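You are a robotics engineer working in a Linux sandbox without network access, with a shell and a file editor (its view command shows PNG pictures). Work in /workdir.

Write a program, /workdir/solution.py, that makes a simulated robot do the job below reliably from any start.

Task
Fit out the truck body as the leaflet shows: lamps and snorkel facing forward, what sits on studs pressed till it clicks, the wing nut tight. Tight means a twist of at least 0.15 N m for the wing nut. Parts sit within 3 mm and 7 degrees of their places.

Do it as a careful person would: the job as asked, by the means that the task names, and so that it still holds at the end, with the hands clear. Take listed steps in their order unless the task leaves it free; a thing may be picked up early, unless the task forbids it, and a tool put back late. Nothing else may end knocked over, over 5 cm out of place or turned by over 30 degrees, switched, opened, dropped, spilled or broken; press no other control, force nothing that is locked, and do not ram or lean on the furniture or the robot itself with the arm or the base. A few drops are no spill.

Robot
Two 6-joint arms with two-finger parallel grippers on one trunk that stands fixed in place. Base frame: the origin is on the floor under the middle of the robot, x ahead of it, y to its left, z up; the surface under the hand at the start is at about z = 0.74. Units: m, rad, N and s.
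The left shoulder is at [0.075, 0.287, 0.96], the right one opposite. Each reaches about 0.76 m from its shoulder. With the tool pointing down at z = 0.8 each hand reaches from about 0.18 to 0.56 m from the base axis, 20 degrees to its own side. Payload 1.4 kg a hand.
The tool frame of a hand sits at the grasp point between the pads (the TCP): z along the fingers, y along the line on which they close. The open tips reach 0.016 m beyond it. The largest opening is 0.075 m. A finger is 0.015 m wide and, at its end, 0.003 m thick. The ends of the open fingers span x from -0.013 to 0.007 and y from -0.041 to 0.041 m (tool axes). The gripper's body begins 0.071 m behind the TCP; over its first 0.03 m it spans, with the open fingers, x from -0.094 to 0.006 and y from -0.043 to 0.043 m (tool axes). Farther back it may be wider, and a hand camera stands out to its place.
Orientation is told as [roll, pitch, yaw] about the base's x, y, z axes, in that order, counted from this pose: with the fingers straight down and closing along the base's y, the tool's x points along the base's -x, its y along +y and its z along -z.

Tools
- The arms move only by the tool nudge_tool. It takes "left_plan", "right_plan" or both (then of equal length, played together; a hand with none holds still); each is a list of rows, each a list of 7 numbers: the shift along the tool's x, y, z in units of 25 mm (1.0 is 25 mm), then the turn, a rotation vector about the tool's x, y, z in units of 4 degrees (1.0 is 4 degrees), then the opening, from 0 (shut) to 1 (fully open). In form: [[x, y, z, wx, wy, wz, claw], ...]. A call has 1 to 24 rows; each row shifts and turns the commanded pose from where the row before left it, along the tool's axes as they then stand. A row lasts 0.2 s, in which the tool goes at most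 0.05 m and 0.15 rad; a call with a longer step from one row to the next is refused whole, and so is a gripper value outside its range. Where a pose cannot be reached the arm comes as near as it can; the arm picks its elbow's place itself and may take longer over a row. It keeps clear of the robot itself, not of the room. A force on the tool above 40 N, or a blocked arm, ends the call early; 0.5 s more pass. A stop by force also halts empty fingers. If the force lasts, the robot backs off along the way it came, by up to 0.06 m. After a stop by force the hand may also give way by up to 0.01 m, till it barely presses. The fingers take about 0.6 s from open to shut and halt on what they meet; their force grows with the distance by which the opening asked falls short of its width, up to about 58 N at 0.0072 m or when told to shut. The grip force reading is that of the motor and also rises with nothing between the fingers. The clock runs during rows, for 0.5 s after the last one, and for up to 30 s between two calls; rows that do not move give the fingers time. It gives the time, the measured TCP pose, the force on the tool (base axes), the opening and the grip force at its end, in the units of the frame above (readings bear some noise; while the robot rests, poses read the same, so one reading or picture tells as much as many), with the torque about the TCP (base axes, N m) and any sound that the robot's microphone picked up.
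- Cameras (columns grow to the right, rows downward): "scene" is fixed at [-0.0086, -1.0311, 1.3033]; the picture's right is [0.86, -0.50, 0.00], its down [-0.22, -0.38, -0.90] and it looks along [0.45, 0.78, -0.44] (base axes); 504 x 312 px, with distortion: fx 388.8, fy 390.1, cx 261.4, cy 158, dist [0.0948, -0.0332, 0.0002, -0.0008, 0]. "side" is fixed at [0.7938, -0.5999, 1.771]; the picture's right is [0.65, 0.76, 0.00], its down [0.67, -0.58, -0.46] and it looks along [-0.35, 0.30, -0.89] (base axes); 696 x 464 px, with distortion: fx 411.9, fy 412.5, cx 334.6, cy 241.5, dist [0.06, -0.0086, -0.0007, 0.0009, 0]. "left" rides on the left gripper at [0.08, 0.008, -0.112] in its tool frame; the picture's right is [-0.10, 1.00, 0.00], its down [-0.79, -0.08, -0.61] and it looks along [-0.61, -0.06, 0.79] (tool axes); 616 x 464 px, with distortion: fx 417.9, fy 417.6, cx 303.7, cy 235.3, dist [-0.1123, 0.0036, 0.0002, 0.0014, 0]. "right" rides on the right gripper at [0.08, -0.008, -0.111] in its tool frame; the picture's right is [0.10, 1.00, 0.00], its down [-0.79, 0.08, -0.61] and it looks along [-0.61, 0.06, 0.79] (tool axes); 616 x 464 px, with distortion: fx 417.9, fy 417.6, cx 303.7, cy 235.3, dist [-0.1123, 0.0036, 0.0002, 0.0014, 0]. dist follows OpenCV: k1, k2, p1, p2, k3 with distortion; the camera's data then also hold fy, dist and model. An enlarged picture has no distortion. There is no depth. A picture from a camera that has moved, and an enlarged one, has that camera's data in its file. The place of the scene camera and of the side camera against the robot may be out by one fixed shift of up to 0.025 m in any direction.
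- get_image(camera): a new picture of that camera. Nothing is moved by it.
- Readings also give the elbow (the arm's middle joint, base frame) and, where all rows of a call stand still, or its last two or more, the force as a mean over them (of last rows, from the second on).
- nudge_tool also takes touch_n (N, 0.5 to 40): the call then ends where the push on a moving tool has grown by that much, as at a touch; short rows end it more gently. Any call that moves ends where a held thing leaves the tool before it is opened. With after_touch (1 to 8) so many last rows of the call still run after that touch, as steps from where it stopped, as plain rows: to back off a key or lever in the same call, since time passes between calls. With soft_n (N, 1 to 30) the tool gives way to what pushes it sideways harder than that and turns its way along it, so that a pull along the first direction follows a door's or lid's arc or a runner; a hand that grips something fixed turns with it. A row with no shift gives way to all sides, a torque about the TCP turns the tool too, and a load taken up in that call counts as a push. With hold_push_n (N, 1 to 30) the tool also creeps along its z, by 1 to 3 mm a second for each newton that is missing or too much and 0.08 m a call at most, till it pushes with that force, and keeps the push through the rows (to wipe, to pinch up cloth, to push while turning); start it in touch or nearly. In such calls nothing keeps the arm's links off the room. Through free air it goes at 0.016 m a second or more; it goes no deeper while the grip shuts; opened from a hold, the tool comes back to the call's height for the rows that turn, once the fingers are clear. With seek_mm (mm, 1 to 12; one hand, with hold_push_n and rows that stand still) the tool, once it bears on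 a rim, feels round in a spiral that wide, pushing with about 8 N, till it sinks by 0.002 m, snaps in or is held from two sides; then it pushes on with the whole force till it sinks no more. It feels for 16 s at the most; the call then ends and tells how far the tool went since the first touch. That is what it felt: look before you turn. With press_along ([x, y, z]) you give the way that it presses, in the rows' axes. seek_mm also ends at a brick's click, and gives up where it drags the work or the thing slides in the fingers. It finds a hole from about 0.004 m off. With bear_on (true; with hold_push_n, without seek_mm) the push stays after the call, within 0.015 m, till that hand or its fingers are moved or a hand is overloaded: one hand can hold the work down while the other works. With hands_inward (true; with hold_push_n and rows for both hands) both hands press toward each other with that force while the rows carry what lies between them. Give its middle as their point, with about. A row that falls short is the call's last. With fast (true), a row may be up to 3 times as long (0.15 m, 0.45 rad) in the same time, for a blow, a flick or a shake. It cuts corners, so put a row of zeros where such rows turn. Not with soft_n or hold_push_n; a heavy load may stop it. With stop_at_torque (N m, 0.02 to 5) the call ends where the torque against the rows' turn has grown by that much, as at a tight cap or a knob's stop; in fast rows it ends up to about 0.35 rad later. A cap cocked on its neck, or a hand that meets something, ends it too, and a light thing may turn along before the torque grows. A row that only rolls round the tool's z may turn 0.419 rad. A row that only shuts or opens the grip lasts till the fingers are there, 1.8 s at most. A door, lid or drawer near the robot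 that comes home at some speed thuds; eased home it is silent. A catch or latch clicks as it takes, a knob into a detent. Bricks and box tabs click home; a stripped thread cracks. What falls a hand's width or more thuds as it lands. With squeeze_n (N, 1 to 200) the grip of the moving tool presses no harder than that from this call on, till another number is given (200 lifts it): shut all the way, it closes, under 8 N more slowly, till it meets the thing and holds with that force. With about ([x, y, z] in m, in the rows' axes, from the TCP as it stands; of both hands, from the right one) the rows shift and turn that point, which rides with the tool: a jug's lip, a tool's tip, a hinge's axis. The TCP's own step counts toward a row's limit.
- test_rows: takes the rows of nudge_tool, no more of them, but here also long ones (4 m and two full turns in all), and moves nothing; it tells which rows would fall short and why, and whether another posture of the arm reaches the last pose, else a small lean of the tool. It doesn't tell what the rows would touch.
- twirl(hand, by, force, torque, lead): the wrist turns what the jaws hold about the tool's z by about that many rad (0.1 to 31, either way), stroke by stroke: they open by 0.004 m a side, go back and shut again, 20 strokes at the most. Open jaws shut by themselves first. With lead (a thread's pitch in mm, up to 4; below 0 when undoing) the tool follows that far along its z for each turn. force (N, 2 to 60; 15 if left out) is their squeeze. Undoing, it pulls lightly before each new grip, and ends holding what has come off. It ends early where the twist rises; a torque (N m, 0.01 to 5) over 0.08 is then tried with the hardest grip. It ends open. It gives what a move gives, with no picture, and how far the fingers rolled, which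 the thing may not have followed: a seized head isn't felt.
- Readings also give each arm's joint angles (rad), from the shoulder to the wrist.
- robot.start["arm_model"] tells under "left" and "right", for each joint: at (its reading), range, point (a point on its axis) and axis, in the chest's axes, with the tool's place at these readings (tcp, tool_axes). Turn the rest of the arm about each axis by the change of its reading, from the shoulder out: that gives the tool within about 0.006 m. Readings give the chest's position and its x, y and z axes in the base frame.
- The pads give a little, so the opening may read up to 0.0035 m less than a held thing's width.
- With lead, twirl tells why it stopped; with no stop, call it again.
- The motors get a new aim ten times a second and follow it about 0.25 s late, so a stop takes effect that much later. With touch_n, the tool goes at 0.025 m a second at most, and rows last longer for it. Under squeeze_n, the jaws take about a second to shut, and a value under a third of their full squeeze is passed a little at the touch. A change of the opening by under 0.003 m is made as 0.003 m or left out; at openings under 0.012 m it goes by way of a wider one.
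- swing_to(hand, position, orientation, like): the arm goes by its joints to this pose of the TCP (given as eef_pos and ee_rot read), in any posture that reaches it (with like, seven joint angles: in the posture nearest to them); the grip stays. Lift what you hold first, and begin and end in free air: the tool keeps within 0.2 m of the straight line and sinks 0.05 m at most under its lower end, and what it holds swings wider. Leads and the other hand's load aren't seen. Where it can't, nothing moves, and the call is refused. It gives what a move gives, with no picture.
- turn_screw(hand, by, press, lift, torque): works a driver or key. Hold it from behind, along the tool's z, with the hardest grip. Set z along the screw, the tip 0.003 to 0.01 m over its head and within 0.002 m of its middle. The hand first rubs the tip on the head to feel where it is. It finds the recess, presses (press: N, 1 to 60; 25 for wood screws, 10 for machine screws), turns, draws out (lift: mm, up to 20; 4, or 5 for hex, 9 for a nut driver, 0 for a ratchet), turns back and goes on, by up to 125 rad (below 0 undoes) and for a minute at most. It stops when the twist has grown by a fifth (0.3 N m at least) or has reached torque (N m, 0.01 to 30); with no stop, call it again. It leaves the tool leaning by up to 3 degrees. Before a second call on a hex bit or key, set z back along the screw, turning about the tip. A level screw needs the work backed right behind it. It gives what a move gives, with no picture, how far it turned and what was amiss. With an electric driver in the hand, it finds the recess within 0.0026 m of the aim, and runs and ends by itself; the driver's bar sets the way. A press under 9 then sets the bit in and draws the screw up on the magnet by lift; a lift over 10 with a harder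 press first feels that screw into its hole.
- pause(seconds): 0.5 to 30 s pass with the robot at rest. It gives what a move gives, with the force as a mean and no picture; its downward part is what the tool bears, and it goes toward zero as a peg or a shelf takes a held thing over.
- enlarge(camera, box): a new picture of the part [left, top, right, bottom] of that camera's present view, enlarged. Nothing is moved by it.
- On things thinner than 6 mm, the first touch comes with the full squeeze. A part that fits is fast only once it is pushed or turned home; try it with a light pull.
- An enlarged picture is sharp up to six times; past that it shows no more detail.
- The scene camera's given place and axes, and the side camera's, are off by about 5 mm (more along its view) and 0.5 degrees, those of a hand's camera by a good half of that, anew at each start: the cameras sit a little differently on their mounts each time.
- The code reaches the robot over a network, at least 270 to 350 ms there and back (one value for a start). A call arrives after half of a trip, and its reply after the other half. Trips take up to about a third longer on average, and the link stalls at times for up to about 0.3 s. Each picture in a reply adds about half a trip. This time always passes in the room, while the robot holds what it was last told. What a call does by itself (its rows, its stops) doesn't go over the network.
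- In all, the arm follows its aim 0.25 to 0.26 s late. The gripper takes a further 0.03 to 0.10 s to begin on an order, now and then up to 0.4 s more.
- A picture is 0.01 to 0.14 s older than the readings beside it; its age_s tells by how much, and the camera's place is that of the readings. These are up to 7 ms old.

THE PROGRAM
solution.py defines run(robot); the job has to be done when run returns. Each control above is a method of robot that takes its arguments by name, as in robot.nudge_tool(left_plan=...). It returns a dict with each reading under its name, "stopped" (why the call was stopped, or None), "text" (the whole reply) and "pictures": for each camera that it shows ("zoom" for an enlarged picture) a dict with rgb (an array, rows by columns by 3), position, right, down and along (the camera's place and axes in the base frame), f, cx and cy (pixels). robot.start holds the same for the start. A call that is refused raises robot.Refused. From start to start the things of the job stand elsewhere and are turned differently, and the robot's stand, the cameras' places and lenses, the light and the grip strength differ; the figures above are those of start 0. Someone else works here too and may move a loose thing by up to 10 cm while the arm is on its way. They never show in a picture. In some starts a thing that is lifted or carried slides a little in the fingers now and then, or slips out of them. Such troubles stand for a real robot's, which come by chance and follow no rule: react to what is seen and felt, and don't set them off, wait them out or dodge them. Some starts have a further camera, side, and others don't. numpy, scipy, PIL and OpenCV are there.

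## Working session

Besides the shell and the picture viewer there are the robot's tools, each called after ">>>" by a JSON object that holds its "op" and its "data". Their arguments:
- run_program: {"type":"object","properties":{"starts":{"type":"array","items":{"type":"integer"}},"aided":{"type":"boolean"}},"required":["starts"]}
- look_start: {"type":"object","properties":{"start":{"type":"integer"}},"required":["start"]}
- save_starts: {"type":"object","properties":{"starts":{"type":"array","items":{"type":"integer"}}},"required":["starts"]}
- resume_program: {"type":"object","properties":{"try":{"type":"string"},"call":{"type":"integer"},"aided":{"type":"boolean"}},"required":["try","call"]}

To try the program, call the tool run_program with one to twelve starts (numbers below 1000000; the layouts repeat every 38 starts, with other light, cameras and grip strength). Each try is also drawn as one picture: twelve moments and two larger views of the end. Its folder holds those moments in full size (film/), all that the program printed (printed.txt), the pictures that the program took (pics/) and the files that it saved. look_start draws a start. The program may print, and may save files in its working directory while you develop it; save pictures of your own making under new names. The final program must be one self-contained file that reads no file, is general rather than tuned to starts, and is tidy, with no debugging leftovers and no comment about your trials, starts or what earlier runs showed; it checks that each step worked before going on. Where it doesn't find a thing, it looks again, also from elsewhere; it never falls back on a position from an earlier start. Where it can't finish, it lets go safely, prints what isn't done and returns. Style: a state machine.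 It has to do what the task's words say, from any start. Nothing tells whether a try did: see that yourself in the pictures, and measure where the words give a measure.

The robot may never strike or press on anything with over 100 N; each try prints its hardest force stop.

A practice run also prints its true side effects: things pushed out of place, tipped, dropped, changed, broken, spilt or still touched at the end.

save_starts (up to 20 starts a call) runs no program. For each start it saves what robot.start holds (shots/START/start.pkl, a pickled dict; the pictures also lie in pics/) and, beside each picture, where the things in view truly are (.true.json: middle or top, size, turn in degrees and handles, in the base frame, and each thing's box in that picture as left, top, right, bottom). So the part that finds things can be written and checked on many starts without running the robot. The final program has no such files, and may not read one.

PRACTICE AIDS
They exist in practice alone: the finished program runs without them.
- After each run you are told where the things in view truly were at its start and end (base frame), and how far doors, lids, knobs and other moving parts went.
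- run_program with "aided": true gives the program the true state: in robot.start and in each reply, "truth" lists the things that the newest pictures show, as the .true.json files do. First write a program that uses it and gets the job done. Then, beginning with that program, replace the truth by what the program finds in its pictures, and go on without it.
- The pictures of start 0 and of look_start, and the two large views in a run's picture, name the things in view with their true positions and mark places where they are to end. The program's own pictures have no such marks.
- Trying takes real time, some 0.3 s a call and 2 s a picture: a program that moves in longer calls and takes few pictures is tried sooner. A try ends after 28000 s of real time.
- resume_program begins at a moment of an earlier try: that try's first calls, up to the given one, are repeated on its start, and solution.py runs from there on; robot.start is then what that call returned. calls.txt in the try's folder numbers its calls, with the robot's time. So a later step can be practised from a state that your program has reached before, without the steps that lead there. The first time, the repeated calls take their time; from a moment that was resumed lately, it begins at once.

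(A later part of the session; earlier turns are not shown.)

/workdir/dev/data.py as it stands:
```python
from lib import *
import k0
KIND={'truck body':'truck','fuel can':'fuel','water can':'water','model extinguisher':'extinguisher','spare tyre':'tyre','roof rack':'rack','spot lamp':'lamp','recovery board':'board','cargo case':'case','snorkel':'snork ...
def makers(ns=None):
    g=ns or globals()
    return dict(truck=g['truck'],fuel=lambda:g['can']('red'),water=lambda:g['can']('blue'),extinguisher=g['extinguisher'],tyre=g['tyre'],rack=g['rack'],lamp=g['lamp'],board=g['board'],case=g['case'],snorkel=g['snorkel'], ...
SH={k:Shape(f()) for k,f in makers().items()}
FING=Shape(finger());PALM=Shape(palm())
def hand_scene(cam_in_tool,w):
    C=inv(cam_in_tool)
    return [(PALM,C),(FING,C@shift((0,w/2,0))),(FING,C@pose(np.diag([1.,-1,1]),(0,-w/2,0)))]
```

View /workdir/tmp/a.png

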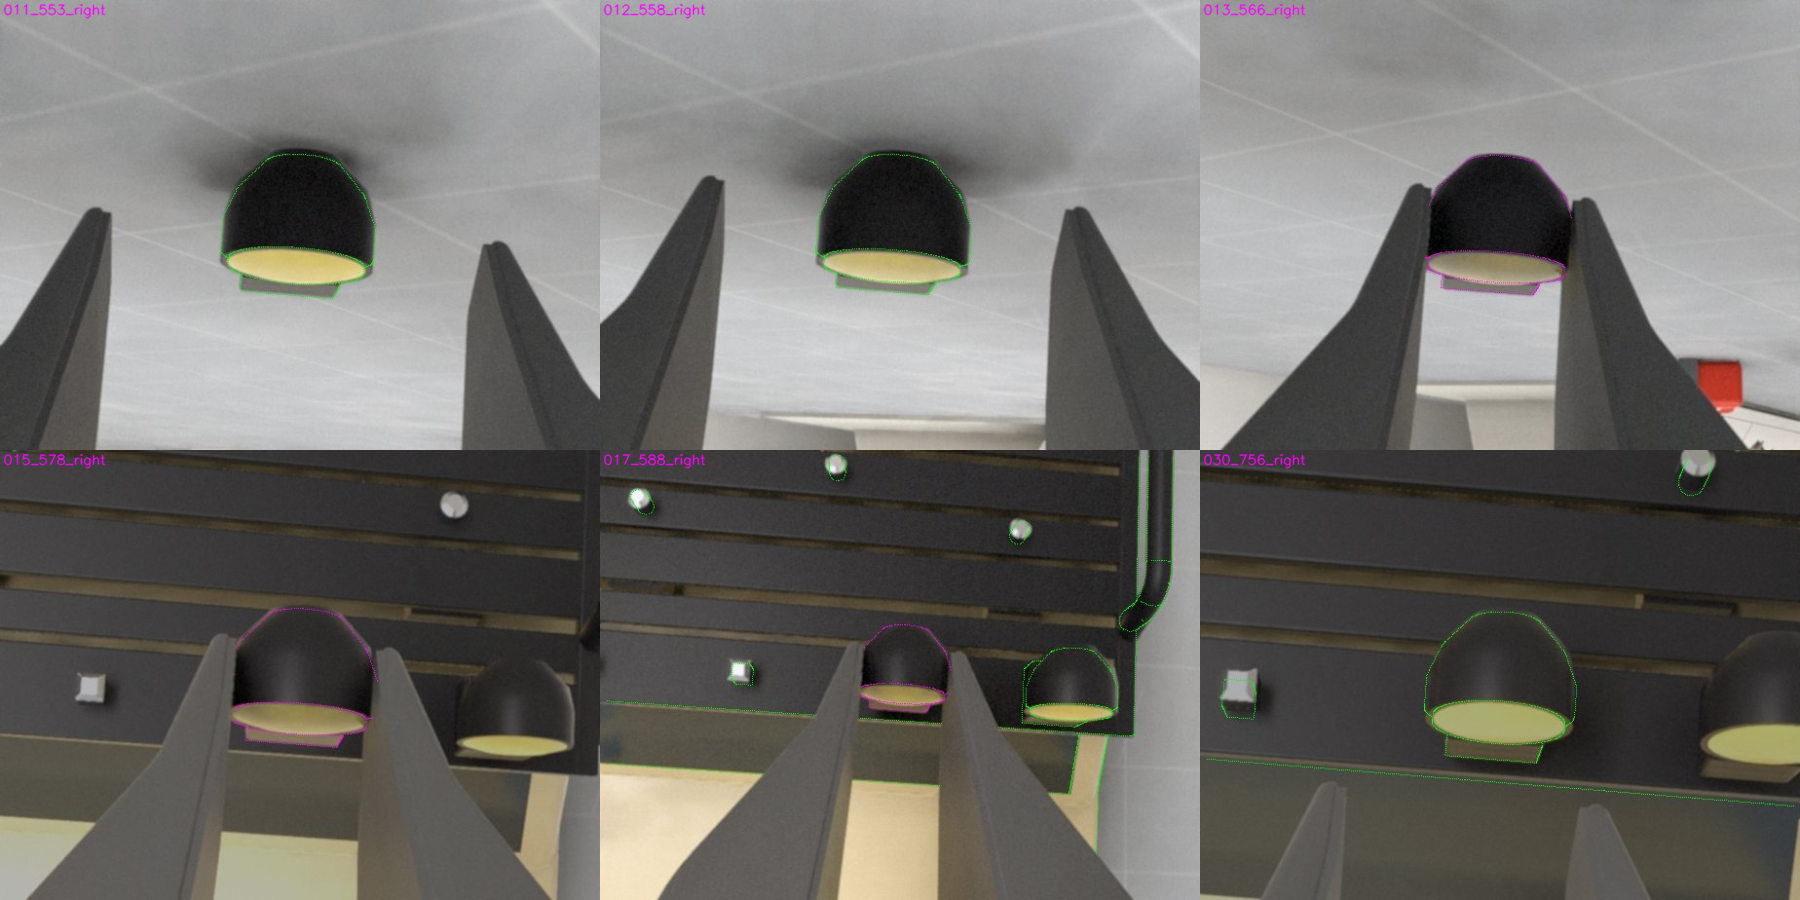

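```bash
cd /workdir; cat src/b_shapes.py; cat dev/ba.py dev/run_ba.py dev/t14.py
```

```text
# ---------------------------------------------------------------- the things (mm; x forward, z up, origin under the middle)

SIDES = (1, -1)


def stud(x, y, z, square=False):
    half, shank, top, tip = 2.0, 5.6, 6.8, 1.2
    if square:
        corners = np.vstack([box((-half, half), (-half, half), (0, shank)), box((-tip, tip), (-tip, tip), (top,))])
    else:
        corners = lathe([(half, 0), (half, shank), (tip, top)], sides=12)
    return corners + (x, y, z), 'steel', 'outline'


def pane(corners, thickness, paint='glass'):
    return np.vstack([corners, np.array(corners) - thickness]), paint, 'outline'


def truck_cab():
    back, front, half, belt = -83.2, 74.2, 94.8, 86.6
    roof_back, roof_front, roof_half, roof = -78.4, 41.8, 80.5, 148.6
    cab = np.vstack([box((back, front), (-half, half), (belt - 5,)), box((roof_back, roof_front), (-roof_half, roof_half), (roof,))])
    pieces = [(rounded(cab, 3.3), 'tan', 'outline')]
    for low, high, inward in (((72.8, 82.6, 91.7), (45.8, 72.4, 140.7), X), ((-82.5, 66.6, 105.0), (-80.0, 59.8, 138.7), -X)):
        pieces.append(pane([np.multiply(corner, (1, side, 1)) for corner in (low, high) for side in SIDES], inward))
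    low_y, low_z, high_y, high_z = 91.4, 95.2, 82.3, 138.6
    for (a, b), (c, d) in (((-74.2, -21.6), (-69.9, -22.1)), ((-14.0, 62.7), (-13.9, 36.8))):
        for side in SIDES:
            pieces.append(pane(np.vstack([box((a, b), (side * low_y,), (low_z,)), box((c, d), (side * high_y,), (high_z,))]), side * Y))
    for x, y in ((23.1, 48.0), (-61.2, 58.0)):
        pieces += [stud(x, side * y, roof) for side in SIDES]
    return pieces


def truck_front():
    half, nose, hood, bumper = 94.9, 204.8, 85.9, 35.3
    pieces = [(rounded(box((-82, nose), (-half, half), (58, hood)), 1.0), 'tan', 'outline'),
              (rounded(box((192, nose), (-half, half), (14.5, 80)), 5), 'tan', 'outline'),
              (box((-94, 82), (-half, half), (4, 60)), 'tan', 'none'),
              (box((-215, 195), (-62, 62), (0, 58)), 'black', 'none'),
              (rounded(box((200, 241.6), (-89.7, 89.5), (21.2, bumper)), 2.2), 'bumper', 'outline'),
              (box((nose - 1, 206.8), (-49.7, 49.5), (53.8, 78.8)), 'grille', 'outline'),
              stud(95.7, -79.8, hood, True)]
    stud_x = 226.1
    for side in SIDES:
        pieces += [(disc(10.4, (nose - 1, 207.7), 0, (0, side * 67.9, 68.2)), 'steel', 'outline'),
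                   stud(stud_x, side * 62.0, bumper), stud(stud_x, side * 14.0, bumper)]
        pieces += [(box((x - 6.7, x + 6.7), (side * 94, side * 96.7), (72.6, 75.2)), 'black', 'outline') for x in (-65.0, -2.9)]
        for x in (138.0, -152.0):
            arch = [(x + way * u, side * 94.5, v) for way in SIDES for u, v in ((56.4, 10), (39.2, 51.0), (33.5, 56.6))]
            pieces += [(rod(arch[a], arch[b], 2.4), 'black', 'outline') for a, b in ((0, 1), (2, 5), (3, 4))]
            pieces += [(prism([(x + way * 58, 10), (x + way * 40, 58), (x + way * 68, 58), (x + way * 68, 10)], 1,
                              (side * 90, side * half)), 'tan', 'none') for way in SIDES]
    return pieces


def truck_bed():
    half, tail, front, floor, top, wall = 94.9, -231.9, -84.2, 62.7, 87.1, 4.9
    pieces = [(box((tail + 2, front), (2 - half, half - 2), (floor - 4, floor)), 'slate', 'none'),
              (rounded(box((tail, tail + wall), (-half, half), (12.7, top)), 2.1), 'tan', 'outline'),
              (box((front - 2.0, front + 2), (-half + 2, half - 2), (58, top - 2)), 'tan', 'none'),
              (box((front - 2.1, front), (wall - half, half - wall), (floor, floor + 1)), 'tan', 'outline'),
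              (box((tail + 3, tail + wall + 1 / 10), (wall - half, half - wall), (floor, floor + 1)), 'tan', 'outline'),
              (rounded(box((-244.1, -225), (-87.9, 87.9), (17.5, 33.0)), 3.9), 'bumper', 'outline')]
    for side in SIDES:
        pieces += [(rounded(box((tail, front), (side * (half - wall), side * half), (58, top)), 1.7), 'tan', 'outline'),
                   (box((tail + wall, front), (side * (half - wall - 1 / 10), side * (half - 3)), (floor, floor + 1)), 'tan', 'outline'),
                   (box((-232.7, tail + 1), (side * 76.2, side * 90.1), (56.9, 78.2)), 'red', 'outline'),
                   stud(-113.0, -49.9 + side * 14.0, floor)]
    post = (-157.0, 38.3, 0)
    pieces += [(disc(2.8, (floor, 92), at=post, sides=12), 'iron', 'outline'), (disc(2.5, (92, 104.6), at=post, sides=12), 'steel', 'outline')]
    x, y, deep, wide, rim, pitch, thick = -198.0, -52.1, 8.7, 17.8, 76.5, 11.0, 2.6
    far = pitch + deep + thick
    pieces += [(box((x + a, x + b), (y - wide - thick, y + wide + thick), (floor, rim)), 'black', 'all')
               for a, b in ((-far, thick - far), (deep - pitch, pitch - deep), (far - thick, far))]
    pieces += [(box((x - far, x + far), (y + side * wide, y + side * (wide + thick)), (floor, rim)), 'black', 'all') for side in SIDES]
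    holder, lip = (-158.0, -52.0, 0), 76.6
    return pieces + [(disc(10.5, (floor, lip), at=holder), 'black', 'all'), (disc(7.8, (lip - 1, lip + 1 / 20), at=holder), 'shade', 'outline')]


def truck():
    return truck_cab() + truck_front() + truck_bed()


def slab(length, width, low, high):
    return box((-length / 2, length / 2), (-width / 2, width / 2), (low, high))


def rack():
    deck, under, middle, rear, foot = 10.9, 8.0, -10.2, -52.7, 13.8
    pieces = [(slab(136.5, 157.4, under, deck), 'black', 'outline')]
    for side in SIDES:
        pieces += [(slab(foot, foot, 0, under) + (x, side * y, 0), 'black', 'outline') for x, y in ((rear, 58), (rear + 843 / 10, 48))]
        pieces += [(disc(2.7, (-1 / 20, 1), at=(x, side * y, 0), sides=12), 'shade', 'outline') for x, y in ((rear, 58), (rear + 843 / 10, 48))]  # dev
        pieces += [(corners, 'black', 'outline') for corners in hoop(51.0, 28.8, deck, 9.0, 2.8, 0, (-12.1, side * 77.0, 0))]
        pieces += [stud(60.3, side * y, deck, True) for y in (19.0, 57.2)]
        pieces += [stud(middle + way * 29.1, side * 47.1, deck) for way in SIDES] + [stud(-10.1 + side * 16.0, 0, deck)]
    return pieces


def lamp():
    middle, rim = (0, 0, 18.6), 10.0
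    return [(slab(13.7, 13.4, 0, 9.7), 'black', 'outline'),
            (lathe([(5.0, -7), (8.4, -3), (rim, 1.1), (rim, 5.1)], 0, middle), 'black', 'outline'),
            (disc(8.8, (6, 7.0), 0, middle), 'yellow', 'outline')]


def board():
    top = 7.6
    return [(slab(99.6, 27.7, 0, top), 'orange', 'all')] + \
           [(disc(2.9, (top - -0.1, top + 1 / 20), at=(side * 29.0, 0, 0), sides=12), 'hole', 'outline') for side in SIDES]


def pallet():
    return [(slab(64, 80, 0, 4), 'wood', 'outline')] + [(slab(7, 80, 4, 12) + (side * 16, 0, 0), 'wood', 'outline') for side in SIDES]


def latches(spacing, reach, low, high):
    return [(slab(6, 1, low, high) + (way * spacing, side * (reach - 1 / 2), 0), 'steel', 'outline') for way in SIDES for side in SIDES]


def case():
    return [(rounded(slab(56.5, 34.5, 0, 28.0), 1.1), 'green', 'outline')] + latches(14.0, 18.1, 15.2, 23.9)


def snorkel():
    back, front, low, top, half = -5.7, 9.3, 56.8, 70.2, 5.2
    head = prism([(back, low), (front, low), (front, top), (-1.0, top), (back, 65.3)], 1, (-half, half))
    return [(slab(19.4, 17.3, 0, 10.5), 'black', 'outline'), (disc(5.7, (9, 58), sides=16), 'black', 'outline'),
            (head, 'black', 'outline'), (box((7, front + 4 / 5), (-5, 5), (58, 69)), 'grille', 'none')]


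def winch():
    plate, inner, outer = 8.2, 10.9, 22.9
    return [(slab(21.6, 46.0, 0, plate), 'grey', 'all'), (disc(8.9, (-inner, inner), 1, (0, 0, 17.0)), 'steel', 'outline')] + \
           [(rounded(slab(20.0, outer - inner, plate - 1, 26.9) + (0, side * (inner + outer) / 2, 0), 3.0), 'red', 'outline')
            for side in SIDES]


def bull_bar():
    half, rung = 62.0, 42.0
    return [(corners, 'steel', 'outline') for corners in hoop(half, 72.8, 9, 16.1, 4, 1, (0, 0, 0))] + \
           [(rod((0, -half, rung), (0, half, rung), 5 / 2), 'steel', 'outline')] + \
           [(slab(22.2, 14.0, 0, 10.0) + (0, side * half, 0), 'steel', 'all') for side in SIDES]


def can(paint):
    body = np.vstack([slab(15.4, 33.5, 0, 37.1), slab(14.5, 25.7, 30, 40.1)])
    return [(body, paint, 'outline'), (disc(3.9, (41.5, 44.7), sides=16), 'black', 'outline'), (slab(2, 26, 40, 45), paint, 'none')]


def cooler():
    seam = 27.9
    return [(rounded(slab(34.2, 49.9, 0, seam + 1), 0.2), 'teal', 'outline'), (rounded(slab(34.8, 50.8, seam, 36.3), 2.2), 'white', 'outline')]


def extinguisher():
    radius = 6.8
    return [(lathe([(radius, 0), (radius, 33.5), (5.9, 36.2), (2.1, 39.5)]), 'red', 'outline'),
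            (disc(radius + 1 / 10, (16.2, 26.9)), 'white', 'outline'), (disc(2, (39, 44), sides=8), 'steel', 'none'),
            (disc(4.1, (44.0, 45.9), sides=16), 'black', 'outline')]


def ring(inner, outer, ends, count=12):
    """The sectors of a thick-walled tube."""
    angles = np.linspace(0, 2 * np.pi / count, 3)
    outline = np.vstack([outer * np.c_[np.cos(angles), np.sin(angles)], inner * np.c_[np.cos(angles), np.sin(angles)][::2]])
    return [prism(outline, 2, ends) @ rot_z(k * angles[-1]) for k in range(count)]


def tyre():
    top, tread, rim, hub, web = 34.0, 45.5, 25.3, 7.6, 13
    return [(corners, 'black', 'outline') for corners in ring(rim, tread, (0, top), 16)] + \
           [(corners, 'white', 'outline') for corners in ring(23, rim, (web, top), 16)] + \
           [(disc(rim, (0, web)), 'white', 'none'), (disc(hub, (web, top)), 'white', 'outline'),
            (disc(3.1, (top, top + 1 / 5), sides=16), 'hub', 'outline')]


def wing_nut():
    wing = [(5, 1.9), (15.3, 7.8), (16.0, 13.0), (15.5, 17.1), (13.4, 18.6), (9.5, 18.1), (5, 10.9)]
    thick = 1.3
    return [(disc(6.6, (0, 10.5)), 'brass', 'outline')] + \
           [(prism([(side * u, v) for u, v in wing], 0, (-thick, thick)), 'brass', 'outline') for side in SIDES]


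def leaflet():
    return [(prism([(0, 0), (2, 0), (151, 259), (149, 260)], 1, (-212, 212)), 'white', 'outline'),
            (prism([(6, 0), (180, 0), (130, 215)], 1, (-190, 190)), 'white', 'none')]


def finger():
    """The finger on the tool's +y side, when shut."""
    base, knee, tip, front = -59.9, -8.1, 16.1, 5.6
    back_knee, back_tip = -25.0, -6.1
    ribs = [((front, 2.8, tip - 1), (back_tip, 2.2, tip)), ((front, 6.4, knee), (back_knee, 5.0, knee)),
            ((front, 15.9, -32.2), (-38.8, 8.0, -30.6)), ((front, 26.6, base), (-64.0, 17.3, base))]
    pieces = [(np.array([(x, y * outer, z) for x, y, z in lower + upper for outer in (0, 1)]), 'finger', 'outline')
              for lower, upper in zip(ribs, ribs[1:])]
    return pieces + [(box((-94, front), (0, 21), (-71.0, base)), 'finger', 'none')]


def palm():
    return [(box((-80, -8), (-48, 48), (-92, -78)), 'finger', 'none'), (box((-80, 5), (-45, 45), (-80, -68)), 'finger', 'none'),
            (disc(29, (-200, -90), at=(-44, 0, 0), sides=12), 'finger', 'none')]


def stand():
    """The robot's own table, mast and shoulders."""
    return [(box((-90, 165), (-437, 437), (700, 865)), 'black', 'none'), (disc(45, (860, 1500), at=(-10, 0, 0), sides=8), 'black', 'none')] + \
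           [(disc(55, (860, 1010), at=(65, side * 300, 0), sides=8), 'black', 'none') for side in SIDES]
"""Bundle adjustment of the float literals in src/b_shapes.py. A session = dict(things=[dict(kind,T,prior...)], shots=[dict(C,C0,pics=[(picture,rel)],hand,w,...)])"""
from data import *
import ast,scipy.linalg
SRC='/workdir/src/b_shapes.py'
class Params:
    def __init__(s):
        s.text=open(SRC).read();s.tree=ast.parse(s.text)
        s.nodes=[(f.name,n) for f in s.tree.body if isinstance(f,ast.FunctionDef) for n in ast.walk(f) if isinstance(n,ast.Constant) and isinstance(n.value,float)]
        s.x=np.array([n.value for _,n in s.nodes]);s.x0=s.x.copy();s.build()
    def pieces(s,x):
        for (_,n),v in zip(s.nodes,x): n.value=float(v)
        ns=dict(globals());exec(compile(s.tree,'b','exec'),ns)
        m=makers(ns);m['finger']=ns['finger']
        if 'pallet' in ns: m['pallet']=ns['pallet']
        return m
    def corners(s,x): return {k:np.vstack([p[0] for p in f()])*MM for k,f in s.pieces(x).items()}
    def build(s):
        s.shapes={k:Shape(f()) for k,f in s.pieces(s.x).items()}
    def derive(s):
        c0=s.corners(s.x);s.d={k:[] for k in c0}
        for i in range(len(s.x)):
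            x=s.x.copy();x[i]+=.01
            for k,c in s.corners(x).items():
                if np.abs(c-c0[k]).max()>1e-9: s.d[k].append((i,(c-c0[k])/.01))
        s.d={k:(np.array([i for i,_ in v],int),np.stack([d for _,d in v],-1)) for k,v in s.d.items() if v}
    def save(s):
        L=s.text.split('\n')
        for (_,n),v in sorted(zip(s.nodes,s.x),key=lambda a:(a[0][1].lineno,-a[0][1].col_offset)):
            l=L[n.lineno-1];L[n.lineno-1]=l[:n.col_offset]+repr(round(float(v),1)+0.0)+l[n.end_col_offset:]
        open(SRC,'w').write('\n'.join(L))
_views={}
def getview(p,gain=None):
    v=View(p,gain);return v
def shot_scene(S,sh,rel,P):
    C=inv(sh['C']@rel);sc=[(P.shapes[t['kind']],C@t['T']) for t in S['things']]
    if sh.get('hand'):
        M=inv(S['mount'][sh['hand']]@rel);w=sh['w']
        sc+=[(PALM,M),(P.shapes['finger'],M@shift((0,w/2,0))),(P.shapes['finger'],M@pose(np.diag([1.,-1,1]),(0,-w/2,0)))]
    return sc
def visible(v,sc,k):
    m=carry(sc[k][1],sc[k][0].middle);r=sc[k][0].radius
    return m[2]>-r and (m[2]<2*r or v.holds(v.pixels(m),-r*v.focus[0]/m[2]))
def iterate(sessions,P,reach=4,sig=1.2,free=True,damp=1.0,minq=0.3,only=None):
    if free: P.derive()
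    n=len(P.x);offs=[]
    for S in sessions:
        S['o']=n;n+=6*len(S['things'])+18;S['go']=n-6
    H=np.zeros((n,n));g=np.zeros(n);back=[];stat={}
    for S in sessions:
        for sh in S['shots']:
            if sh.get('skip'): continue
            Hs=np.zeros((n+6,n+6));gs=np.zeros(n+6);gain=None;sh['q']={}
            for p,rel in sh['pics']:
                v=View(p,gain);gain=v.gain;sc=shot_scene(S,sh,rel,P);nt=len(S['things'])
                if 'dist' in p and sh.get('hand') and 'grid' in S:
                    e=inv(sh['C'])@S['grid'];A=adjoint(inv(e));gm=GridMatch(v,e,A@np.diag([.003]*3+[.01]*3)**2@A.T,sc[nt:])
                    if gm.quality>.4:
                        y=gm.information@step_of(inv(e)@gm.place)+gm.pull;J=np.c_[np.eye(6),-A];cols=list(range(S['go'],S['go']+6))+list(range(n,n+6))
                        Hs[np.ix_(cols,cols)]+=J.T@gm.information@J;gs[cols]+=J.T@y;stat.setdefault('grid',[]).append((gm.quality,0));sh['q']['grid']=gm.quality
                for k in range(len(sc)):
                    if k==nt or not visible(v,sc,k) or (k<nt and S['things'][k].get('skip')): continue
                    kind=S['things'][k]['kind'] if k<nt else 'finger'
                    o=Outline(v,sc,k,600)
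                    if len(o)<10: continue
                    shape,place=sc[k];scale=v.focus[0]/max(carry(place,shape.middle)[2],.1);noise=np.hypot(.4,.15*MM*scale)
                    off,wt=o.candidates(v,int(reach*max(1,noise/.7)))
                    like=wt*np.exp(-.5*(off/(sig*noise/.5))**2);shr=like/(like.sum(1,keepdims=True)+.08)
                    q=shr.sum(1)@o.contrast/o.contrast.sum();sh['q'][k]=q
                    r=(shr*off).sum(1)/(shr.sum(1)+1e-9);w=shr.sum(1)*o.contrast/(noise**2*max(1,4*MM*scale/o.spacing))
                    stat.setdefault(kind,[]).append((q,np.sqrt(w@r**2/(w.sum()+1e-9))/scale/MM))
                    if q<minq: continue
                    _,J=o.slopes(v,place);cols=[];Js=[]
                    if k<nt:
                        cols+=list(range(S['o']+6*k,S['o']+6*k+6))+list(range(n,n+6));Js+=[J,-J@adjoint(inv(rel@place))]
                    else:
                        m=S['o']+6*nt+6*(sh['hand']=='right');cols+=list(range(m,m+6));A=adjoint(inv(rel@place)) if k==nt+1 else None
                        F=np.diag([1.,-1,1,1]);
                        if k==nt+1: Js+=[-J@A]
                        else: Js+=[-J@np.diag([1.,-1,1,-1,1,-1])@adjoint(inv(rel@place@F))]
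                        w=w*(0.05 if nt else 1)
                    if free and kind in P.d and (only is None or kind in only):
                        idx,d=P.d[kind];e=shape.ends[o.edge];dp=d[e[:,0]]*(1-o.share)[:,None,None]+d[e[:,1]]*o.share[:,None,None]
                        cols+=list(idx);Js.append(np.einsum('ni,nij->nj',J[:,:3],dp))
                    Jf=np.hstack(Js);Hs[np.ix_(cols,cols)]+=Jf.T*w@Jf;gs[cols]+=Jf.T@(w*r)
            W=np.diag(1/np.array(sh.get('sig',[.02]*3+[.08]*3))**2);Hs[n:,n:]+=W;gs[n:]+=W@step_of(inv(sh['C'])@sh['C0'])
            Ci=inv(Hs[n:,n:]);B=Hs[:n,n:].copy();H+=Hs[:n,:n]-B@Ci@B.T;g+=gs[:n]-B@Ci@gs[n:];back.append((sh,Ci,B,gs[n:].copy()));sh['cov']=Ci
        for k,t in enumerate(S['things']):
            i=S['o']+6*k;shape=P.shapes[t['kind']];R=t['T'][:3,:3]
            def add(J,r,s_): H[i:i+6,i:i+6]+=np.outer(J,J)/s_**2;g[i:i+6]+=J*r/s_**2
            for a in range(6): add(np.eye(6)[a],0,.01 if a<3 else .1)
            if 'centre' in t:
                c=carry(t['T'],shape.middle)
                for a in range(2): add(np.r_[R[a],np.cross(shape.middle,R[a])],t['centre'][a]-c[a],.0007)
            if t.get('floor') is not None:
                z=carry(t['T'],shape.corners)[:,2];lo=shape.corners[z.argmin()]
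                if t.get('up') is not None:
                    up=np.array(t['up'],float);lo=shape.middle+up*((shape.corners@up).min()-shape.middle@up);u=R@up
                    for a in range(2): add(np.r_[0,0,0,np.cross(up,R[a])],-u[a],.0005)
                add(np.r_[R[2],np.cross(lo,R[2])],t['floor']-carry(t['T'],lo)[2],.0001)
        H[S['go']:S['go']+6,S['go']:S['go']+6]+=np.diag([1e2,1e2,1e14,1e14,1e14,1e2])
        for j,h in enumerate(('left','right')):
            m=S['o']+6*len(S['things'])+6*j;W=np.diag(1/np.array([.002]*3+[.006]*3)**2);H[m:m+6,m:m+6]+=W
            if 'mount' in S: g[m:m+6]+=W@step_of(inv(S['mount'][h])@S['mount0'][h])
    k=len(P.x);H[:k,:k]+=np.eye(k)*(1/damp**2+1/4**2);g[:k]+=(P.x0-P.x)/4**2
    d=np.linalg.solve(H,g);P.x=P.x+d[:k];P.sd=np.sqrt(np.diag(inv(H))[:k])
    if free: P.build()
    for sh,Ci,B,gs in back: sh['C']=sh['C']@pose_of(Ci@(gs-B.T@d))
    for S in sessions:
        for k,t in enumerate(S['things']): t['T']=t['T']@pose_of(d[S['o']+6*k:][:6])
        if 'grid' in S: S['grid']=S['grid']@pose_of(d[S['go']:S['go']+6])
        if 'mount' in S:
            for j,h in enumerate(('left','right')): S['mount'][h]=S['mount'][h]@pose_of(d[S['o']+6*len(S['things'])+6*j:][:6])
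    print(' '.join(f'{k}:{np.mean([a for a,_ in v]):.2f}/{np.median([b for _,b in v]):.2f}' for k,v in stat.items()),f'dmax {np.abs(d[:len(P.x)]).max():.2f}',flush=True)
RESTS=dict(lamp=[rot_y(-90*DEG)],snorkel=[rot_x(93*DEG),rot_x(-93*DEG)],winch=[rot_y(93*DEG)],bull_bar=[rot_y(96*DEG),np.eye(3)],nut=[rot_y(95*DEG)])
def resting(shape,R,xy,z=0.74):
    c=shape.corners@R.T;m=R@shape.middle;return pose(R,[xy[0]-m[0],xy[1]-m[1],z-c[:,2].min()])
def crops(S,P,k,n=8,size=300,mark=True,gamma=.6):
    out=[]
    for i,sh in enumerate(S['shots']):
        if sh.get('skip'): continue
        for j,(p,rel) in enumerate(sh['pics']):
            m=carry(inv(sh['C']@rel)@S['things'][k]['T'],P.shapes[S['things'][k]['kind']].middle)
            u=m[:2]/m[2]*p['f']+[p['cx'],p['cy']]
            if m[2]>0 and 30<u[0]<p['rgb'].shape[1]-30 and 30<u[1]<p['rgb'].shape[0]-30 and sh.get('q',{}).get(k,1)>0.15: out.append((p['f']/m[2],i,j))
    best={}
    for s_,i,j in sorted(out): best[i]=(s_,i,j)
    return [crop(S,P,k,i,j,size,mark,gamma) for _,i,j in sorted(best.values())[::-1][:n]]
def crop(S,P,k,i,j,size=300,mark=True,gamma=.6,at=None,r=None):
    sh=S['shots'][i];p,rel=sh['pics'][j];v=View(p);sc=shot_scene(S,sh,rel,P);m=carry(sc[k][1],sc[k][0].middle if at is None else at);u=v.pixels(m);w=(r or sc[k][0].radius*1.1)*v.focus[0]/m[2];s_=size/2/w
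    q=dict(f=v.focus[0]*s_,fy=v.focus[1]*s_,cx=(v.centre[0]-u[0])*s_+size/2+.5,cy=(v.centre[1]-u[1])*s_+size/2+.5,rgb=cv2.warpAffine(v.rgb,np.array([[s_,0,size/2-u[0]*s_],[0,s_,size/2-u[1]*s_]]),(size,size),flags=cv2.INTER_CUBIC).clip(0,255))
    return overlay(View(q,np.ones(3)),sc,[k] if mark else [],gamma=gamma)
from ba import *
names=sys.argv[1].split(',');SS=[pickle.load(open(f'/workdir/{n}.pkl','rb')) for n in names];P=Params();ALL=[s for S in SS for s in (S if isinstance(S,list) else [S])]
for a in sys.argv[2:]:
    r,s=a.split('/');iterate(ALL,P,int(r),float(s),damp=2.0)
P.save()
for n,S in zip(names,SS): pickle.dump(S,open(f'/workdir/{n}.pkl','wb'))
print([(f,n.lineno,round(a,1),round(b,1)) for (f,n),a,b in zip(P.nodes,P.x0.tolist(),P.x.tolist()) if abs(a-b)>1])
from ba import *
SS=[pickle.load(open(f'/workdir/{n}.pkl','rb')) for n in ('S0','F','R')];P=Params();ALL=[s for S in SS for s in (S if isinstance(S,list) else [S])]
for _ in range(4): iterate(SS[2],P,12,5,free=False,minq=.1)
for r,s in ((7,3),(5,2),(4,1.5),(4,1.2),(3,1)): iterate(ALL,P,r,s,damp=2.0,only=['rack'],minq=.2)
P.save()
for n,S in zip(('S0','F','R'),SS): pickle.dump(S,open(f'/workdir/{n}.pkl','wb'))
print([(n.lineno,round(a,1),round(b,1),round(c,2)) for (f,n),a,b,c in zip(P.nodes,P.x0.tolist(),P.x.tolist(),P.sd.tolist()) if f=='rack'])
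ims=[]
for s in SS[2]:
    sh=s['shots'][0];v=View(sh['pics'][0][0]);ims.append(overlay(v,shot_scene(s,sh,np.eye(4),P),s=1.3))
k=[i for i,t in enumerate(SS[0]['things']) if t['kind']=='rack'][0]
ims+=crops(SS[0],P,k,3,420)
sheet(ims,'/workdir/tmp/a.png',3)
```

```bash
cd /workdir; cat src/c_vision.py | sed -n 1,290p
```

```text
# ---------------------------------------------------------------- seeing

# paint: its colour when the table is mid grey, and how widely its lightness and its hue vary
PAINTS = {
    'table': ((140, 140, 140), 0.30, 0.030), 'tan': ((195, 165, 104), 0.40, 0.045), 'black': ((24, 24, 24), 0.42, 0.050),
    'glass': ((34, 40, 42), 0.50, 0.060), 'slate': ((58, 58, 60), 0.40, 0.035), 'bumper': ((76, 76, 78), 0.35, 0.035),
    'grey': ((85, 85, 85), 0.40, 0.035), 'steel': ((160, 160, 158), 0.60, 0.080), 'iron': ((60, 60, 60), 0.70, 0.060),
    'grille': ((45, 45, 45), 0.80, 0.060), 'white': ((205, 203, 195), 0.25, 0.035), 'hub': ((90, 90, 88), 0.90, 0.040),
    'yellow': ((220, 195, 70), 0.25, 0.100), 'orange': ((205, 100, 40), 0.40, 0.090), 'hole': ((60, 35, 18), 0.60, 0.200),
    'green': ((78, 92, 48), 0.45, 0.060), 'red': ((160, 36, 26), 0.50, 0.130), 'blue': ((24, 55, 135), 0.50, 0.110),
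    'teal': ((36, 100, 92), 0.50, 0.110), 'brass': ((150, 112, 34), 0.55, 0.100), 'wood': ((135, 105, 62), 0.45, 0.060),
    'finger': ((42, 42, 41), 0.50, 0.040), 'shade': ((8, 8, 8), 0.35, 0.050),
}
PAINT_INDEX = {name: k for k, name in enumerate(PAINTS)}


def tone(rgb):
    """Log lightness and two hue coordinates."""
    total = rgb[..., 0] + rgb[..., 1] + rgb[..., 2] + 45
    return np.stack([np.log(total), (rgb[..., 0] - rgb[..., 1]) / total, (rgb[..., 1] - rgb[..., 2]) / total], -1)


PAINT_TONES = tone(np.array([paint[0] for paint in PAINTS.values()], np.float32))
PAINT_SPREADS = np.array([(light, hue, hue) for _, light, hue in PAINTS.values()], np.float32)


def likeness(tones, paint):
    """How well tones go with a paint, 0 to 1."""
    miss = (tones - PAINT_TONES[paint]) / PAINT_SPREADS[paint]
    return (1 + (miss[..., 0] ** 2 + miss[..., 1] ** 2 + miss[..., 2] ** 2) / 6) ** -3


def camera_pose(picture):
    u, _, v = np.linalg.svd(np.c_[picture['right'], picture['down'], picture['along']])
    return pose(u @ v, picture['position'])


class View:
    """A picture without distortion or colour cast."""

    def __init__(self, picture, gain=None):
        self.focus = np.array([picture['f'], picture.get('fy', picture['f'])], float)
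        self.centre = np.array([picture['cx'], picture['cy']], float) - 0.5
        rgb = np.asarray(picture['rgb'], np.float32)
        self.size = np.array(rgb.shape[1::-1])
        self.picture = picture  # dev
        if 'dist' in picture:
            matrix = np.array([[self.focus[0], 0, self.centre[0]], [0, self.focus[1], self.centre[1]], [0, 0, 1]])
            maps = cv2.initUndistortRectifyMap(matrix, np.array(picture['dist'], float), None, matrix, tuple(self.size), cv2.CV_32FC1)
            rgb = cv2.remap(rgb, *maps, cv2.INTER_CUBIC, borderMode=cv2.BORDER_REPLICATE).clip(0, 255)
        self.gain, self.rgb, self.taken = self.balance(rgb) if gain is None else gain, rgb, (0, None)
        self.brighten(self.gain)

    def brighten(self, factor):
        self.rgb = self.rgb * np.float32(factor)
        self.soft = cv2.GaussianBlur(self.rgb, (0, 0), 0.7)
        self.tones, self.likes = tone(self.soft), {}

    @staticmethod
    def balance(rgb):
        pixels = rgb[::4, ::4].reshape(-1, 3)
        tones = tone(pixels)
        grey = (np.abs(tones[:, 1:]).max(1) < 0.05) & (pixels[:, 1] > 85) & (pixels[:, 1] < 215)
        return 140 / np.median(pixels[grey], axis=0) if grey.mean() > 0.03 else np.ones(3)

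    def pixels(self, points):
        return points[..., :2] / np.maximum(points[..., 2:], 1e-3) * self.focus + self.centre

    def rays(self, pixels):
        flat = (pixels - self.centre) / self.focus
        return unit(np.concatenate([flat, np.ones_like(flat[..., :1])], -1))

    def holds(self, pixels, border=3):
        return ((pixels >= border) & (pixels <= self.size - 1 - border)).all(-1)

    def like(self, paint):
        if paint not in self.likes:
            self.likes[paint] = likeness(self.tones, paint)
        return self.likes[paint]

    def sharpness(self):
        """How sharply a light, colourless part of the picture changes in each of six directions, 0 to 1."""
        light = cv2.GaussianBlur(np.log(self.rgb + 15), (0, 0), 1.0)
        light -= cv2.GaussianBlur(light, (0, 0), 4)
        dx, dy = cv2.Sobel(light, cv2.CV_32F, 1, 0) / 8, cv2.Sobel(light, cv2.CV_32F, 0, 1) / 8
        xx, xy, yy = (dx * dx).mean(-1), (dx * dy).mean(-1), (dy * dy).mean(-1)
        pale = (self.tones[..., 0] > PAINT_TONES[0, 0] - 0.75) & (np.abs(self.tones[..., 1:]).max(-1) < 0.06)
        strength = cv2.erode(pale.astype(np.float32), np.ones((5, 5))) * (xx + yy) / (xx + yy + 0.025 ** 2)
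        return [strength * (0.5 + ((xx - yy) / 2 * np.cos(a) + xy * np.sin(a)) / (xx + yy + 1e-9)).astype(np.float32) ** 2
                for a in np.arange(6) * np.pi / 3]

    def sharp(self, way, width):
        key = way, round(np.log(width) * 3)
        if key not in self.likes:
            self.likes[key] = cv2.GaussianBlur(self.sharpness[way], (0, 0), 0.7 * width) * (1 + 0.12 * width)
        return self.likes[key]

    def colours(self, pixels):
        grid = pixels.reshape(len(pixels), -1, 2).astype(np.float32)
        return cv2.remap(self.soft, grid, None, cv2.INTER_LINEAR, borderMode=cv2.BORDER_REPLICATE).reshape(*pixels.shape[:-1], 3)


def cast(scene, rays):
    """First hits of camera rays in a list of (shape, pose in the camera): distance, which shape, piece, paint, normal."""
    count = len(rays)
    depth, which, piece = np.full(count, np.inf), np.full(count, -1), np.full(count, -1)
    paint, normal = np.zeros(count, int), np.zeros((count, 3))
    for k, (shape, place) in enumerate(scene):
        middle = carry(place, shape.middle)
        along = rays @ middle
        near = np.flatnonzero((middle @ middle - along ** 2 < shape.radius ** 2) & (along > -shape.radius))
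        if len(near):
            far, part, face = shape.cast(-place[:3, 3] @ place[:3, :3], rays[near] @ place[:3, :3])
            hit = far < depth[near]
            near = near[hit]
            depth[near], which[near], piece[near], normal[near] = far[hit], k, part[hit], face[hit] @ place[:3, :3].T
            paint[near] = np.array([PAINT_INDEX[name] for name in shape.paints])[part[hit]]
    return depth, which, piece, paint, normal


def pixel_slopes(view, place, points, normals):
    seen = carry(place, points)
    scaled = normals * view.focus / seen[:, 2:]
    push = np.c_[scaled, -(scaled * seen[:, :2]).sum(1) / seen[:, 2]] @ place[:3, :3]
    return np.c_[push, np.cross(points, push)]


class Outline:
    """Points along the edges of one shape of a scene that the camera should see, with the paints to both sides."""

    def __init__(self, view, scene, index, most=400):
        shape, place = scene[index]
        eye = -place[:3, 3] @ place[:3, :3]
        ends = shape.corners[shape.ends]
        facing = (shape.sides * (eye - ends[:, :1])).sum(2) > 0
        edges = np.flatnonzero((facing[:, 0] != facing[:, 1]) | (facing.all(1) & shape.crease))
        seen = carry(place, ends[edges])
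        lengths = norm(seen[:, 1] - seen[:, 0], axis=1) * view.focus[0] / np.maximum(seen[..., 2].mean(1), 0.05)
        total = np.r_[0, np.cumsum(lengths)]
        spots = np.arange(1, total[-1], max(2.0, total[-1] / 20000))
        row = np.searchsorted(total, spots) - 1
        share = (spots - total[row]) / lengths[row]
        points = seen[row, 0] + share[:, None] * (seen[row, 1] - seen[row, 0])
        keep = np.flatnonzero((points[:, 2] > 0.02) & view.holds(view.pixels(points), 5))
        self.spacing = 2.0 * max(1, len(keep) // (most * (2 + len(shape.hulls) // 20)))
        keep = keep[::int(self.spacing / 2)]
        row, share, points = row[keep], share[keep], points[keep]
        edge, pixels = edges[row], view.pixels(points)
        along = view.pixels(points + 1e-4 * unit(seen[row, 1] - seen[row, 0])) - pixels
        normals = unit(np.c_[along[:, 1], -along[:, 0]])
        outward = view.pixels(points + 1e-4 * shape.sides[edge].sum(1) @ place[:3, :3].T) - pixels
        normals *= np.where((normals * outward).sum(1) < 0, -1, 1)[:, None]
        rays = view.rays(np.vstack([pixels - 0.3 * normals, pixels + 1.5 * normals]))
        depth, which, piece, paint, face = (np.reshape(value, (2, len(keep)) + value.shape[1:]) for value in cast(scene, rays))
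        distance = norm(points, axis=1)
        own = (which[0] == index) & (piece[0] == shape.piece[edge]) & (depth[0] > distance - 0.012)
        flush = (paint[0] == paint[1]) & ((face[0] * face[1]).sum(1) > 0.9) & (np.abs(depth[1] - distance) < 0.003)
        hidden = (depth[1] < distance - 0.004) & ((which[1] != index) | (paint[1] != paint[0]) & (depth[1] < distance - 0.012))
        keep = np.flatnonzero(own & ~flush & ~hidden)
        self.edge, self.share, self.pixels, self.normals = edge[keep], share[keep], pixels[keep], normals[keep]
        self.points = carry(inv(place), points[keep])
        self.inner, self.outer = paint[0, keep], paint[1, keep]
        self.piece, self.open = shape.piece[self.edge], which[1, keep] < 0
        spread = np.hypot(PAINT_SPREADS[self.inner], PAINT_SPREADS[self.outer])
        self.contrast = np.clip(norm((PAINT_TONES[self.inner] - PAINT_TONES[self.outer]) / spread, axis=1) / 1.5, 0.25, 1)

    def __len__(self):
        return len(self.edge)

    def slopes(self, view, place):
        """Pixels along the normals, and their change with a small step of the shape in its own axes."""
        moved = ((view.pixels(carry(place, self.points)) - self.pixels) * self.normals).sum(1)
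        return moved, pixel_slopes(view, place, self.points, self.normals)

    def evidence(self, near, inside, outside, which=slice(None)):
        """How much the colours right at a spot and a little to both sides speak for each point's edge."""
        inner, outer = self.inner[which, None], self.outer[which, None]
        jump = norm(near[1] - near[0], axis=-1) / (12 + 0.035 * (near[0] + near[1]).sum(-1))
        inside, outside = tone(inside), tone(outside)
        right = (likeness(inside, inner) + 0.02) * (likeness(outside, outer) + 0.12)
        wrong = (likeness(outside, inner) + 0.02) * (likeness(inside, outer) + 0.12)
        return jump ** 2 / (jump ** 2 + 0.12) * np.sqrt(right) * np.minimum(1, 2 * right / (right + wrong)), jump

    def candidates(self, view, reach, count=3):
        """The likeliest edges along each normal: their offsets in pixels and their weights."""
        steps = np.arange(-reach - 3, reach + 4)
        spots = self.pixels[:, None] + steps[:, None] * self.normals[:, None]
        along = np.c_[-self.normals[:, 1], self.normals[:, 0]][:, None]
        colours = (view.colours(spots) + view.colours(spots + along) + view.colours(spots - along)) / 3
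        width = len(steps)
        score, _ = self.evidence((colours[:, 2:-4], colours[:, 4:-2]), colours[:, 1:-5], colours[:, 5:-1])
        rise = norm(colours[:, 2:] - colours[:, :-2], axis=-1)
        before, at, after = (rise[:, k:width - 6 + k] for k in (1, 2, 3))
        score = score * (at >= before) * (at > after) * view.holds(spots[:, 3:-3])
        best = np.argsort(-score, axis=1)[:, :count]
        exact = steps[3:-3] + 0.5 * (after - before) / np.maximum(2 * at - before - after, 1e-3)
        return np.take_along_axis(exact.clip(-reach - 1, reach + 1), best, 1), np.take_along_axis(score, best, 1)

    def contrasts(self, view, places, width, most=120):
        """For many poses at once: how far the paints lie on their proper sides of the outline, -1 to 1."""
        picked = np.flatnonzero(self.inner != self.outer)
        picked = picked[::max(1, len(picked) // most)]
        points = np.einsum('nij,mj->mni', places[:, :3, :3], self.points[picked]) + places[:, :3, 3]
        pixels = view.pixels(points).astype(np.float32)
        total = np.zeros(len(places))
        alike = (self.inner[picked] == PAINT_INDEX['steel']) & (self.contrast[picked] < 0.4)
        ways = np.round(np.arctan2(self.normals[picked, 1], self.normals[picked, 0]) * 6 / np.pi).astype(int) % 6
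        for way in set(ways[alike]):
            rows = np.flatnonzero(alike & (ways == way))
            total += self.contrast[picked[rows]] @ cv2.remap(view.sharp(way, width), pixels[rows], None, cv2.INTER_NEAREST)
        for inner, outer in set(zip(self.inner[picked[~alike]], self.outer[picked[~alike]])):
            rows = np.flatnonzero((self.inner[picked] == inner) & (self.outer[picked] == outer))
            for side in SIDES:
                spots = pixels[rows] - (side * width * self.normals[picked[rows], None]).astype(np.float32)
                own, other = (cv2.remap(view.like(paint), spots, None, cv2.INTER_NEAREST, borderMode=cv2.BORDER_REPLICATE)
                              for paint in (inner, outer))
                total += side * self.contrast[picked[rows]] @ (own / (own + other + 0.05))
        return total / max(self.contrast[picked].sum(), 1)


def poses_of(steps):
    matrices = np.tile(np.eye(4), (len(steps), 1, 1))
    matrices[:, :3, :3], matrices[:, :3, 3] = Rotation.from_rotvec(steps[:, 3:]).as_matrix(), steps[:, :3]
    return matrices


def root(covariance):
    values, vectors = np.linalg.eigh(covariance)
    return vectors * np.sqrt(values.clip(0))


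def search(view, scene, index, spread, effort=1.0):
    """The pose within a given spread (a covariance in the shape's axes) at which its paints show best, and its score."""
    shape, place = scene[index]
    outline = Outline(view, scene, index, 150)
    if len(outline) < 8:
        return place, 0.0
    slopes = outline.slopes(view, place)[1]
    pull, stiffness, basis = slopes.T @ slopes / len(outline), inv(spread), root(spread)
    ranges = np.sqrt(np.linalg.eigvalsh(basis.T @ pull @ basis).clip(0))
    width = np.clip(min(ranges.max(), 0.15 * shape.radius * view.focus[0] / max(carry(place, shape.middle)[2], 0.1)), 2.0, 8.0 / effort)
    random = np.random.default_rng(0)
    steps = 1.3 * random.normal(size=(int(np.clip(6 * np.maximum(1, 3 * ranges / width).prod(), 100, 8000 * effort)), 6)) @ basis.T
    steps[0] = 0
    while True:
        scores = outline.contrasts(view, place @ poses_of(steps), width)
        order = np.argsort(0.003 * (steps @ stiffness * steps).sum(1) - scores)[:12]
        if width < 1.8 / effort:
            return place @ pose_of(steps[order[0]]), scores[order[0]]
        jitter = random.normal(size=(12, 20, 6)) @ root(inv(stiffness + 4 * pull / width ** 2)).T
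        jitter[:, 0] = 0
        steps, width = (steps[order, None] + jitter).reshape(-1, 6), width * 0.8


class Match:
    """The pose of one shape of a scene that fits the edges in a view, starting from a guess."""

    def __init__(self, view, scene, index, spread, guess=None, reaches=(7, 4, 3)):
        shape, expected = scene[index]
        self.place = expected if guess is None else guess
        self.quality, self.length, self.surprise = 0.0, 0.0, 0.0
        stiffness, scene = inv(spread), list(scene)
        scale = view.focus[0] / max(carry(self.place, shape.middle)[2], 0.1)
        noise = np.hypot(0.4, 0.15 * MM * scale)
        for reach in reaches:
            scene[index] = (shape, self.place)
            self.outline = outline = Outline(view, scene, index)
            if len(outline) < 8:
                self.quality = self.length = 0.0
                return
            reach = int(reach * max(1, noise / 0.7))
            offsets, weights = outline.candidates(view, reach)
            shared = max(1.0, 4 * MM * scale / outline.spacing)
            for sigma in np.geomspace(max(reach / 2.5, 1.5 * noise), 1.5 * noise, 5):
                moved, slopes = outline.slopes(view, self.place)
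                misses = offsets - moved[:, None]
                likes = weights * np.exp(-0.5 * (misses / sigma) ** 2)
                shares = likes / (likes.sum(1, keepdims=True) + 0.08)
                self.trust = shares.sum(1) * outline.contrast / (noise ** 2 * shared)
                self.misses = (shares * misses).sum(1) / (shares.sum(1) + 1e-9)
                swell = self.trust @ slopes / (self.trust.sum() + 1 / (0.6 * noise) ** 2)  # all edges may seem to lie outward
                self.information = slopes.T * self.trust @ slopes - np.outer(swell, self.trust @ slopes)
                self.pull = slopes.T @ (self.trust * self.misses) - swell * (self.trust @ self.misses)
                back = step_of(inv(self.place) @ expected)
                step = np.linalg.solve(self.information + stiffness, self.pull + stiffness @ back)
                self.place = self.place @ pose_of(step)
                self.pull, self.misses = self.pull - self.information @ step, self.misses - slopes @ step
```

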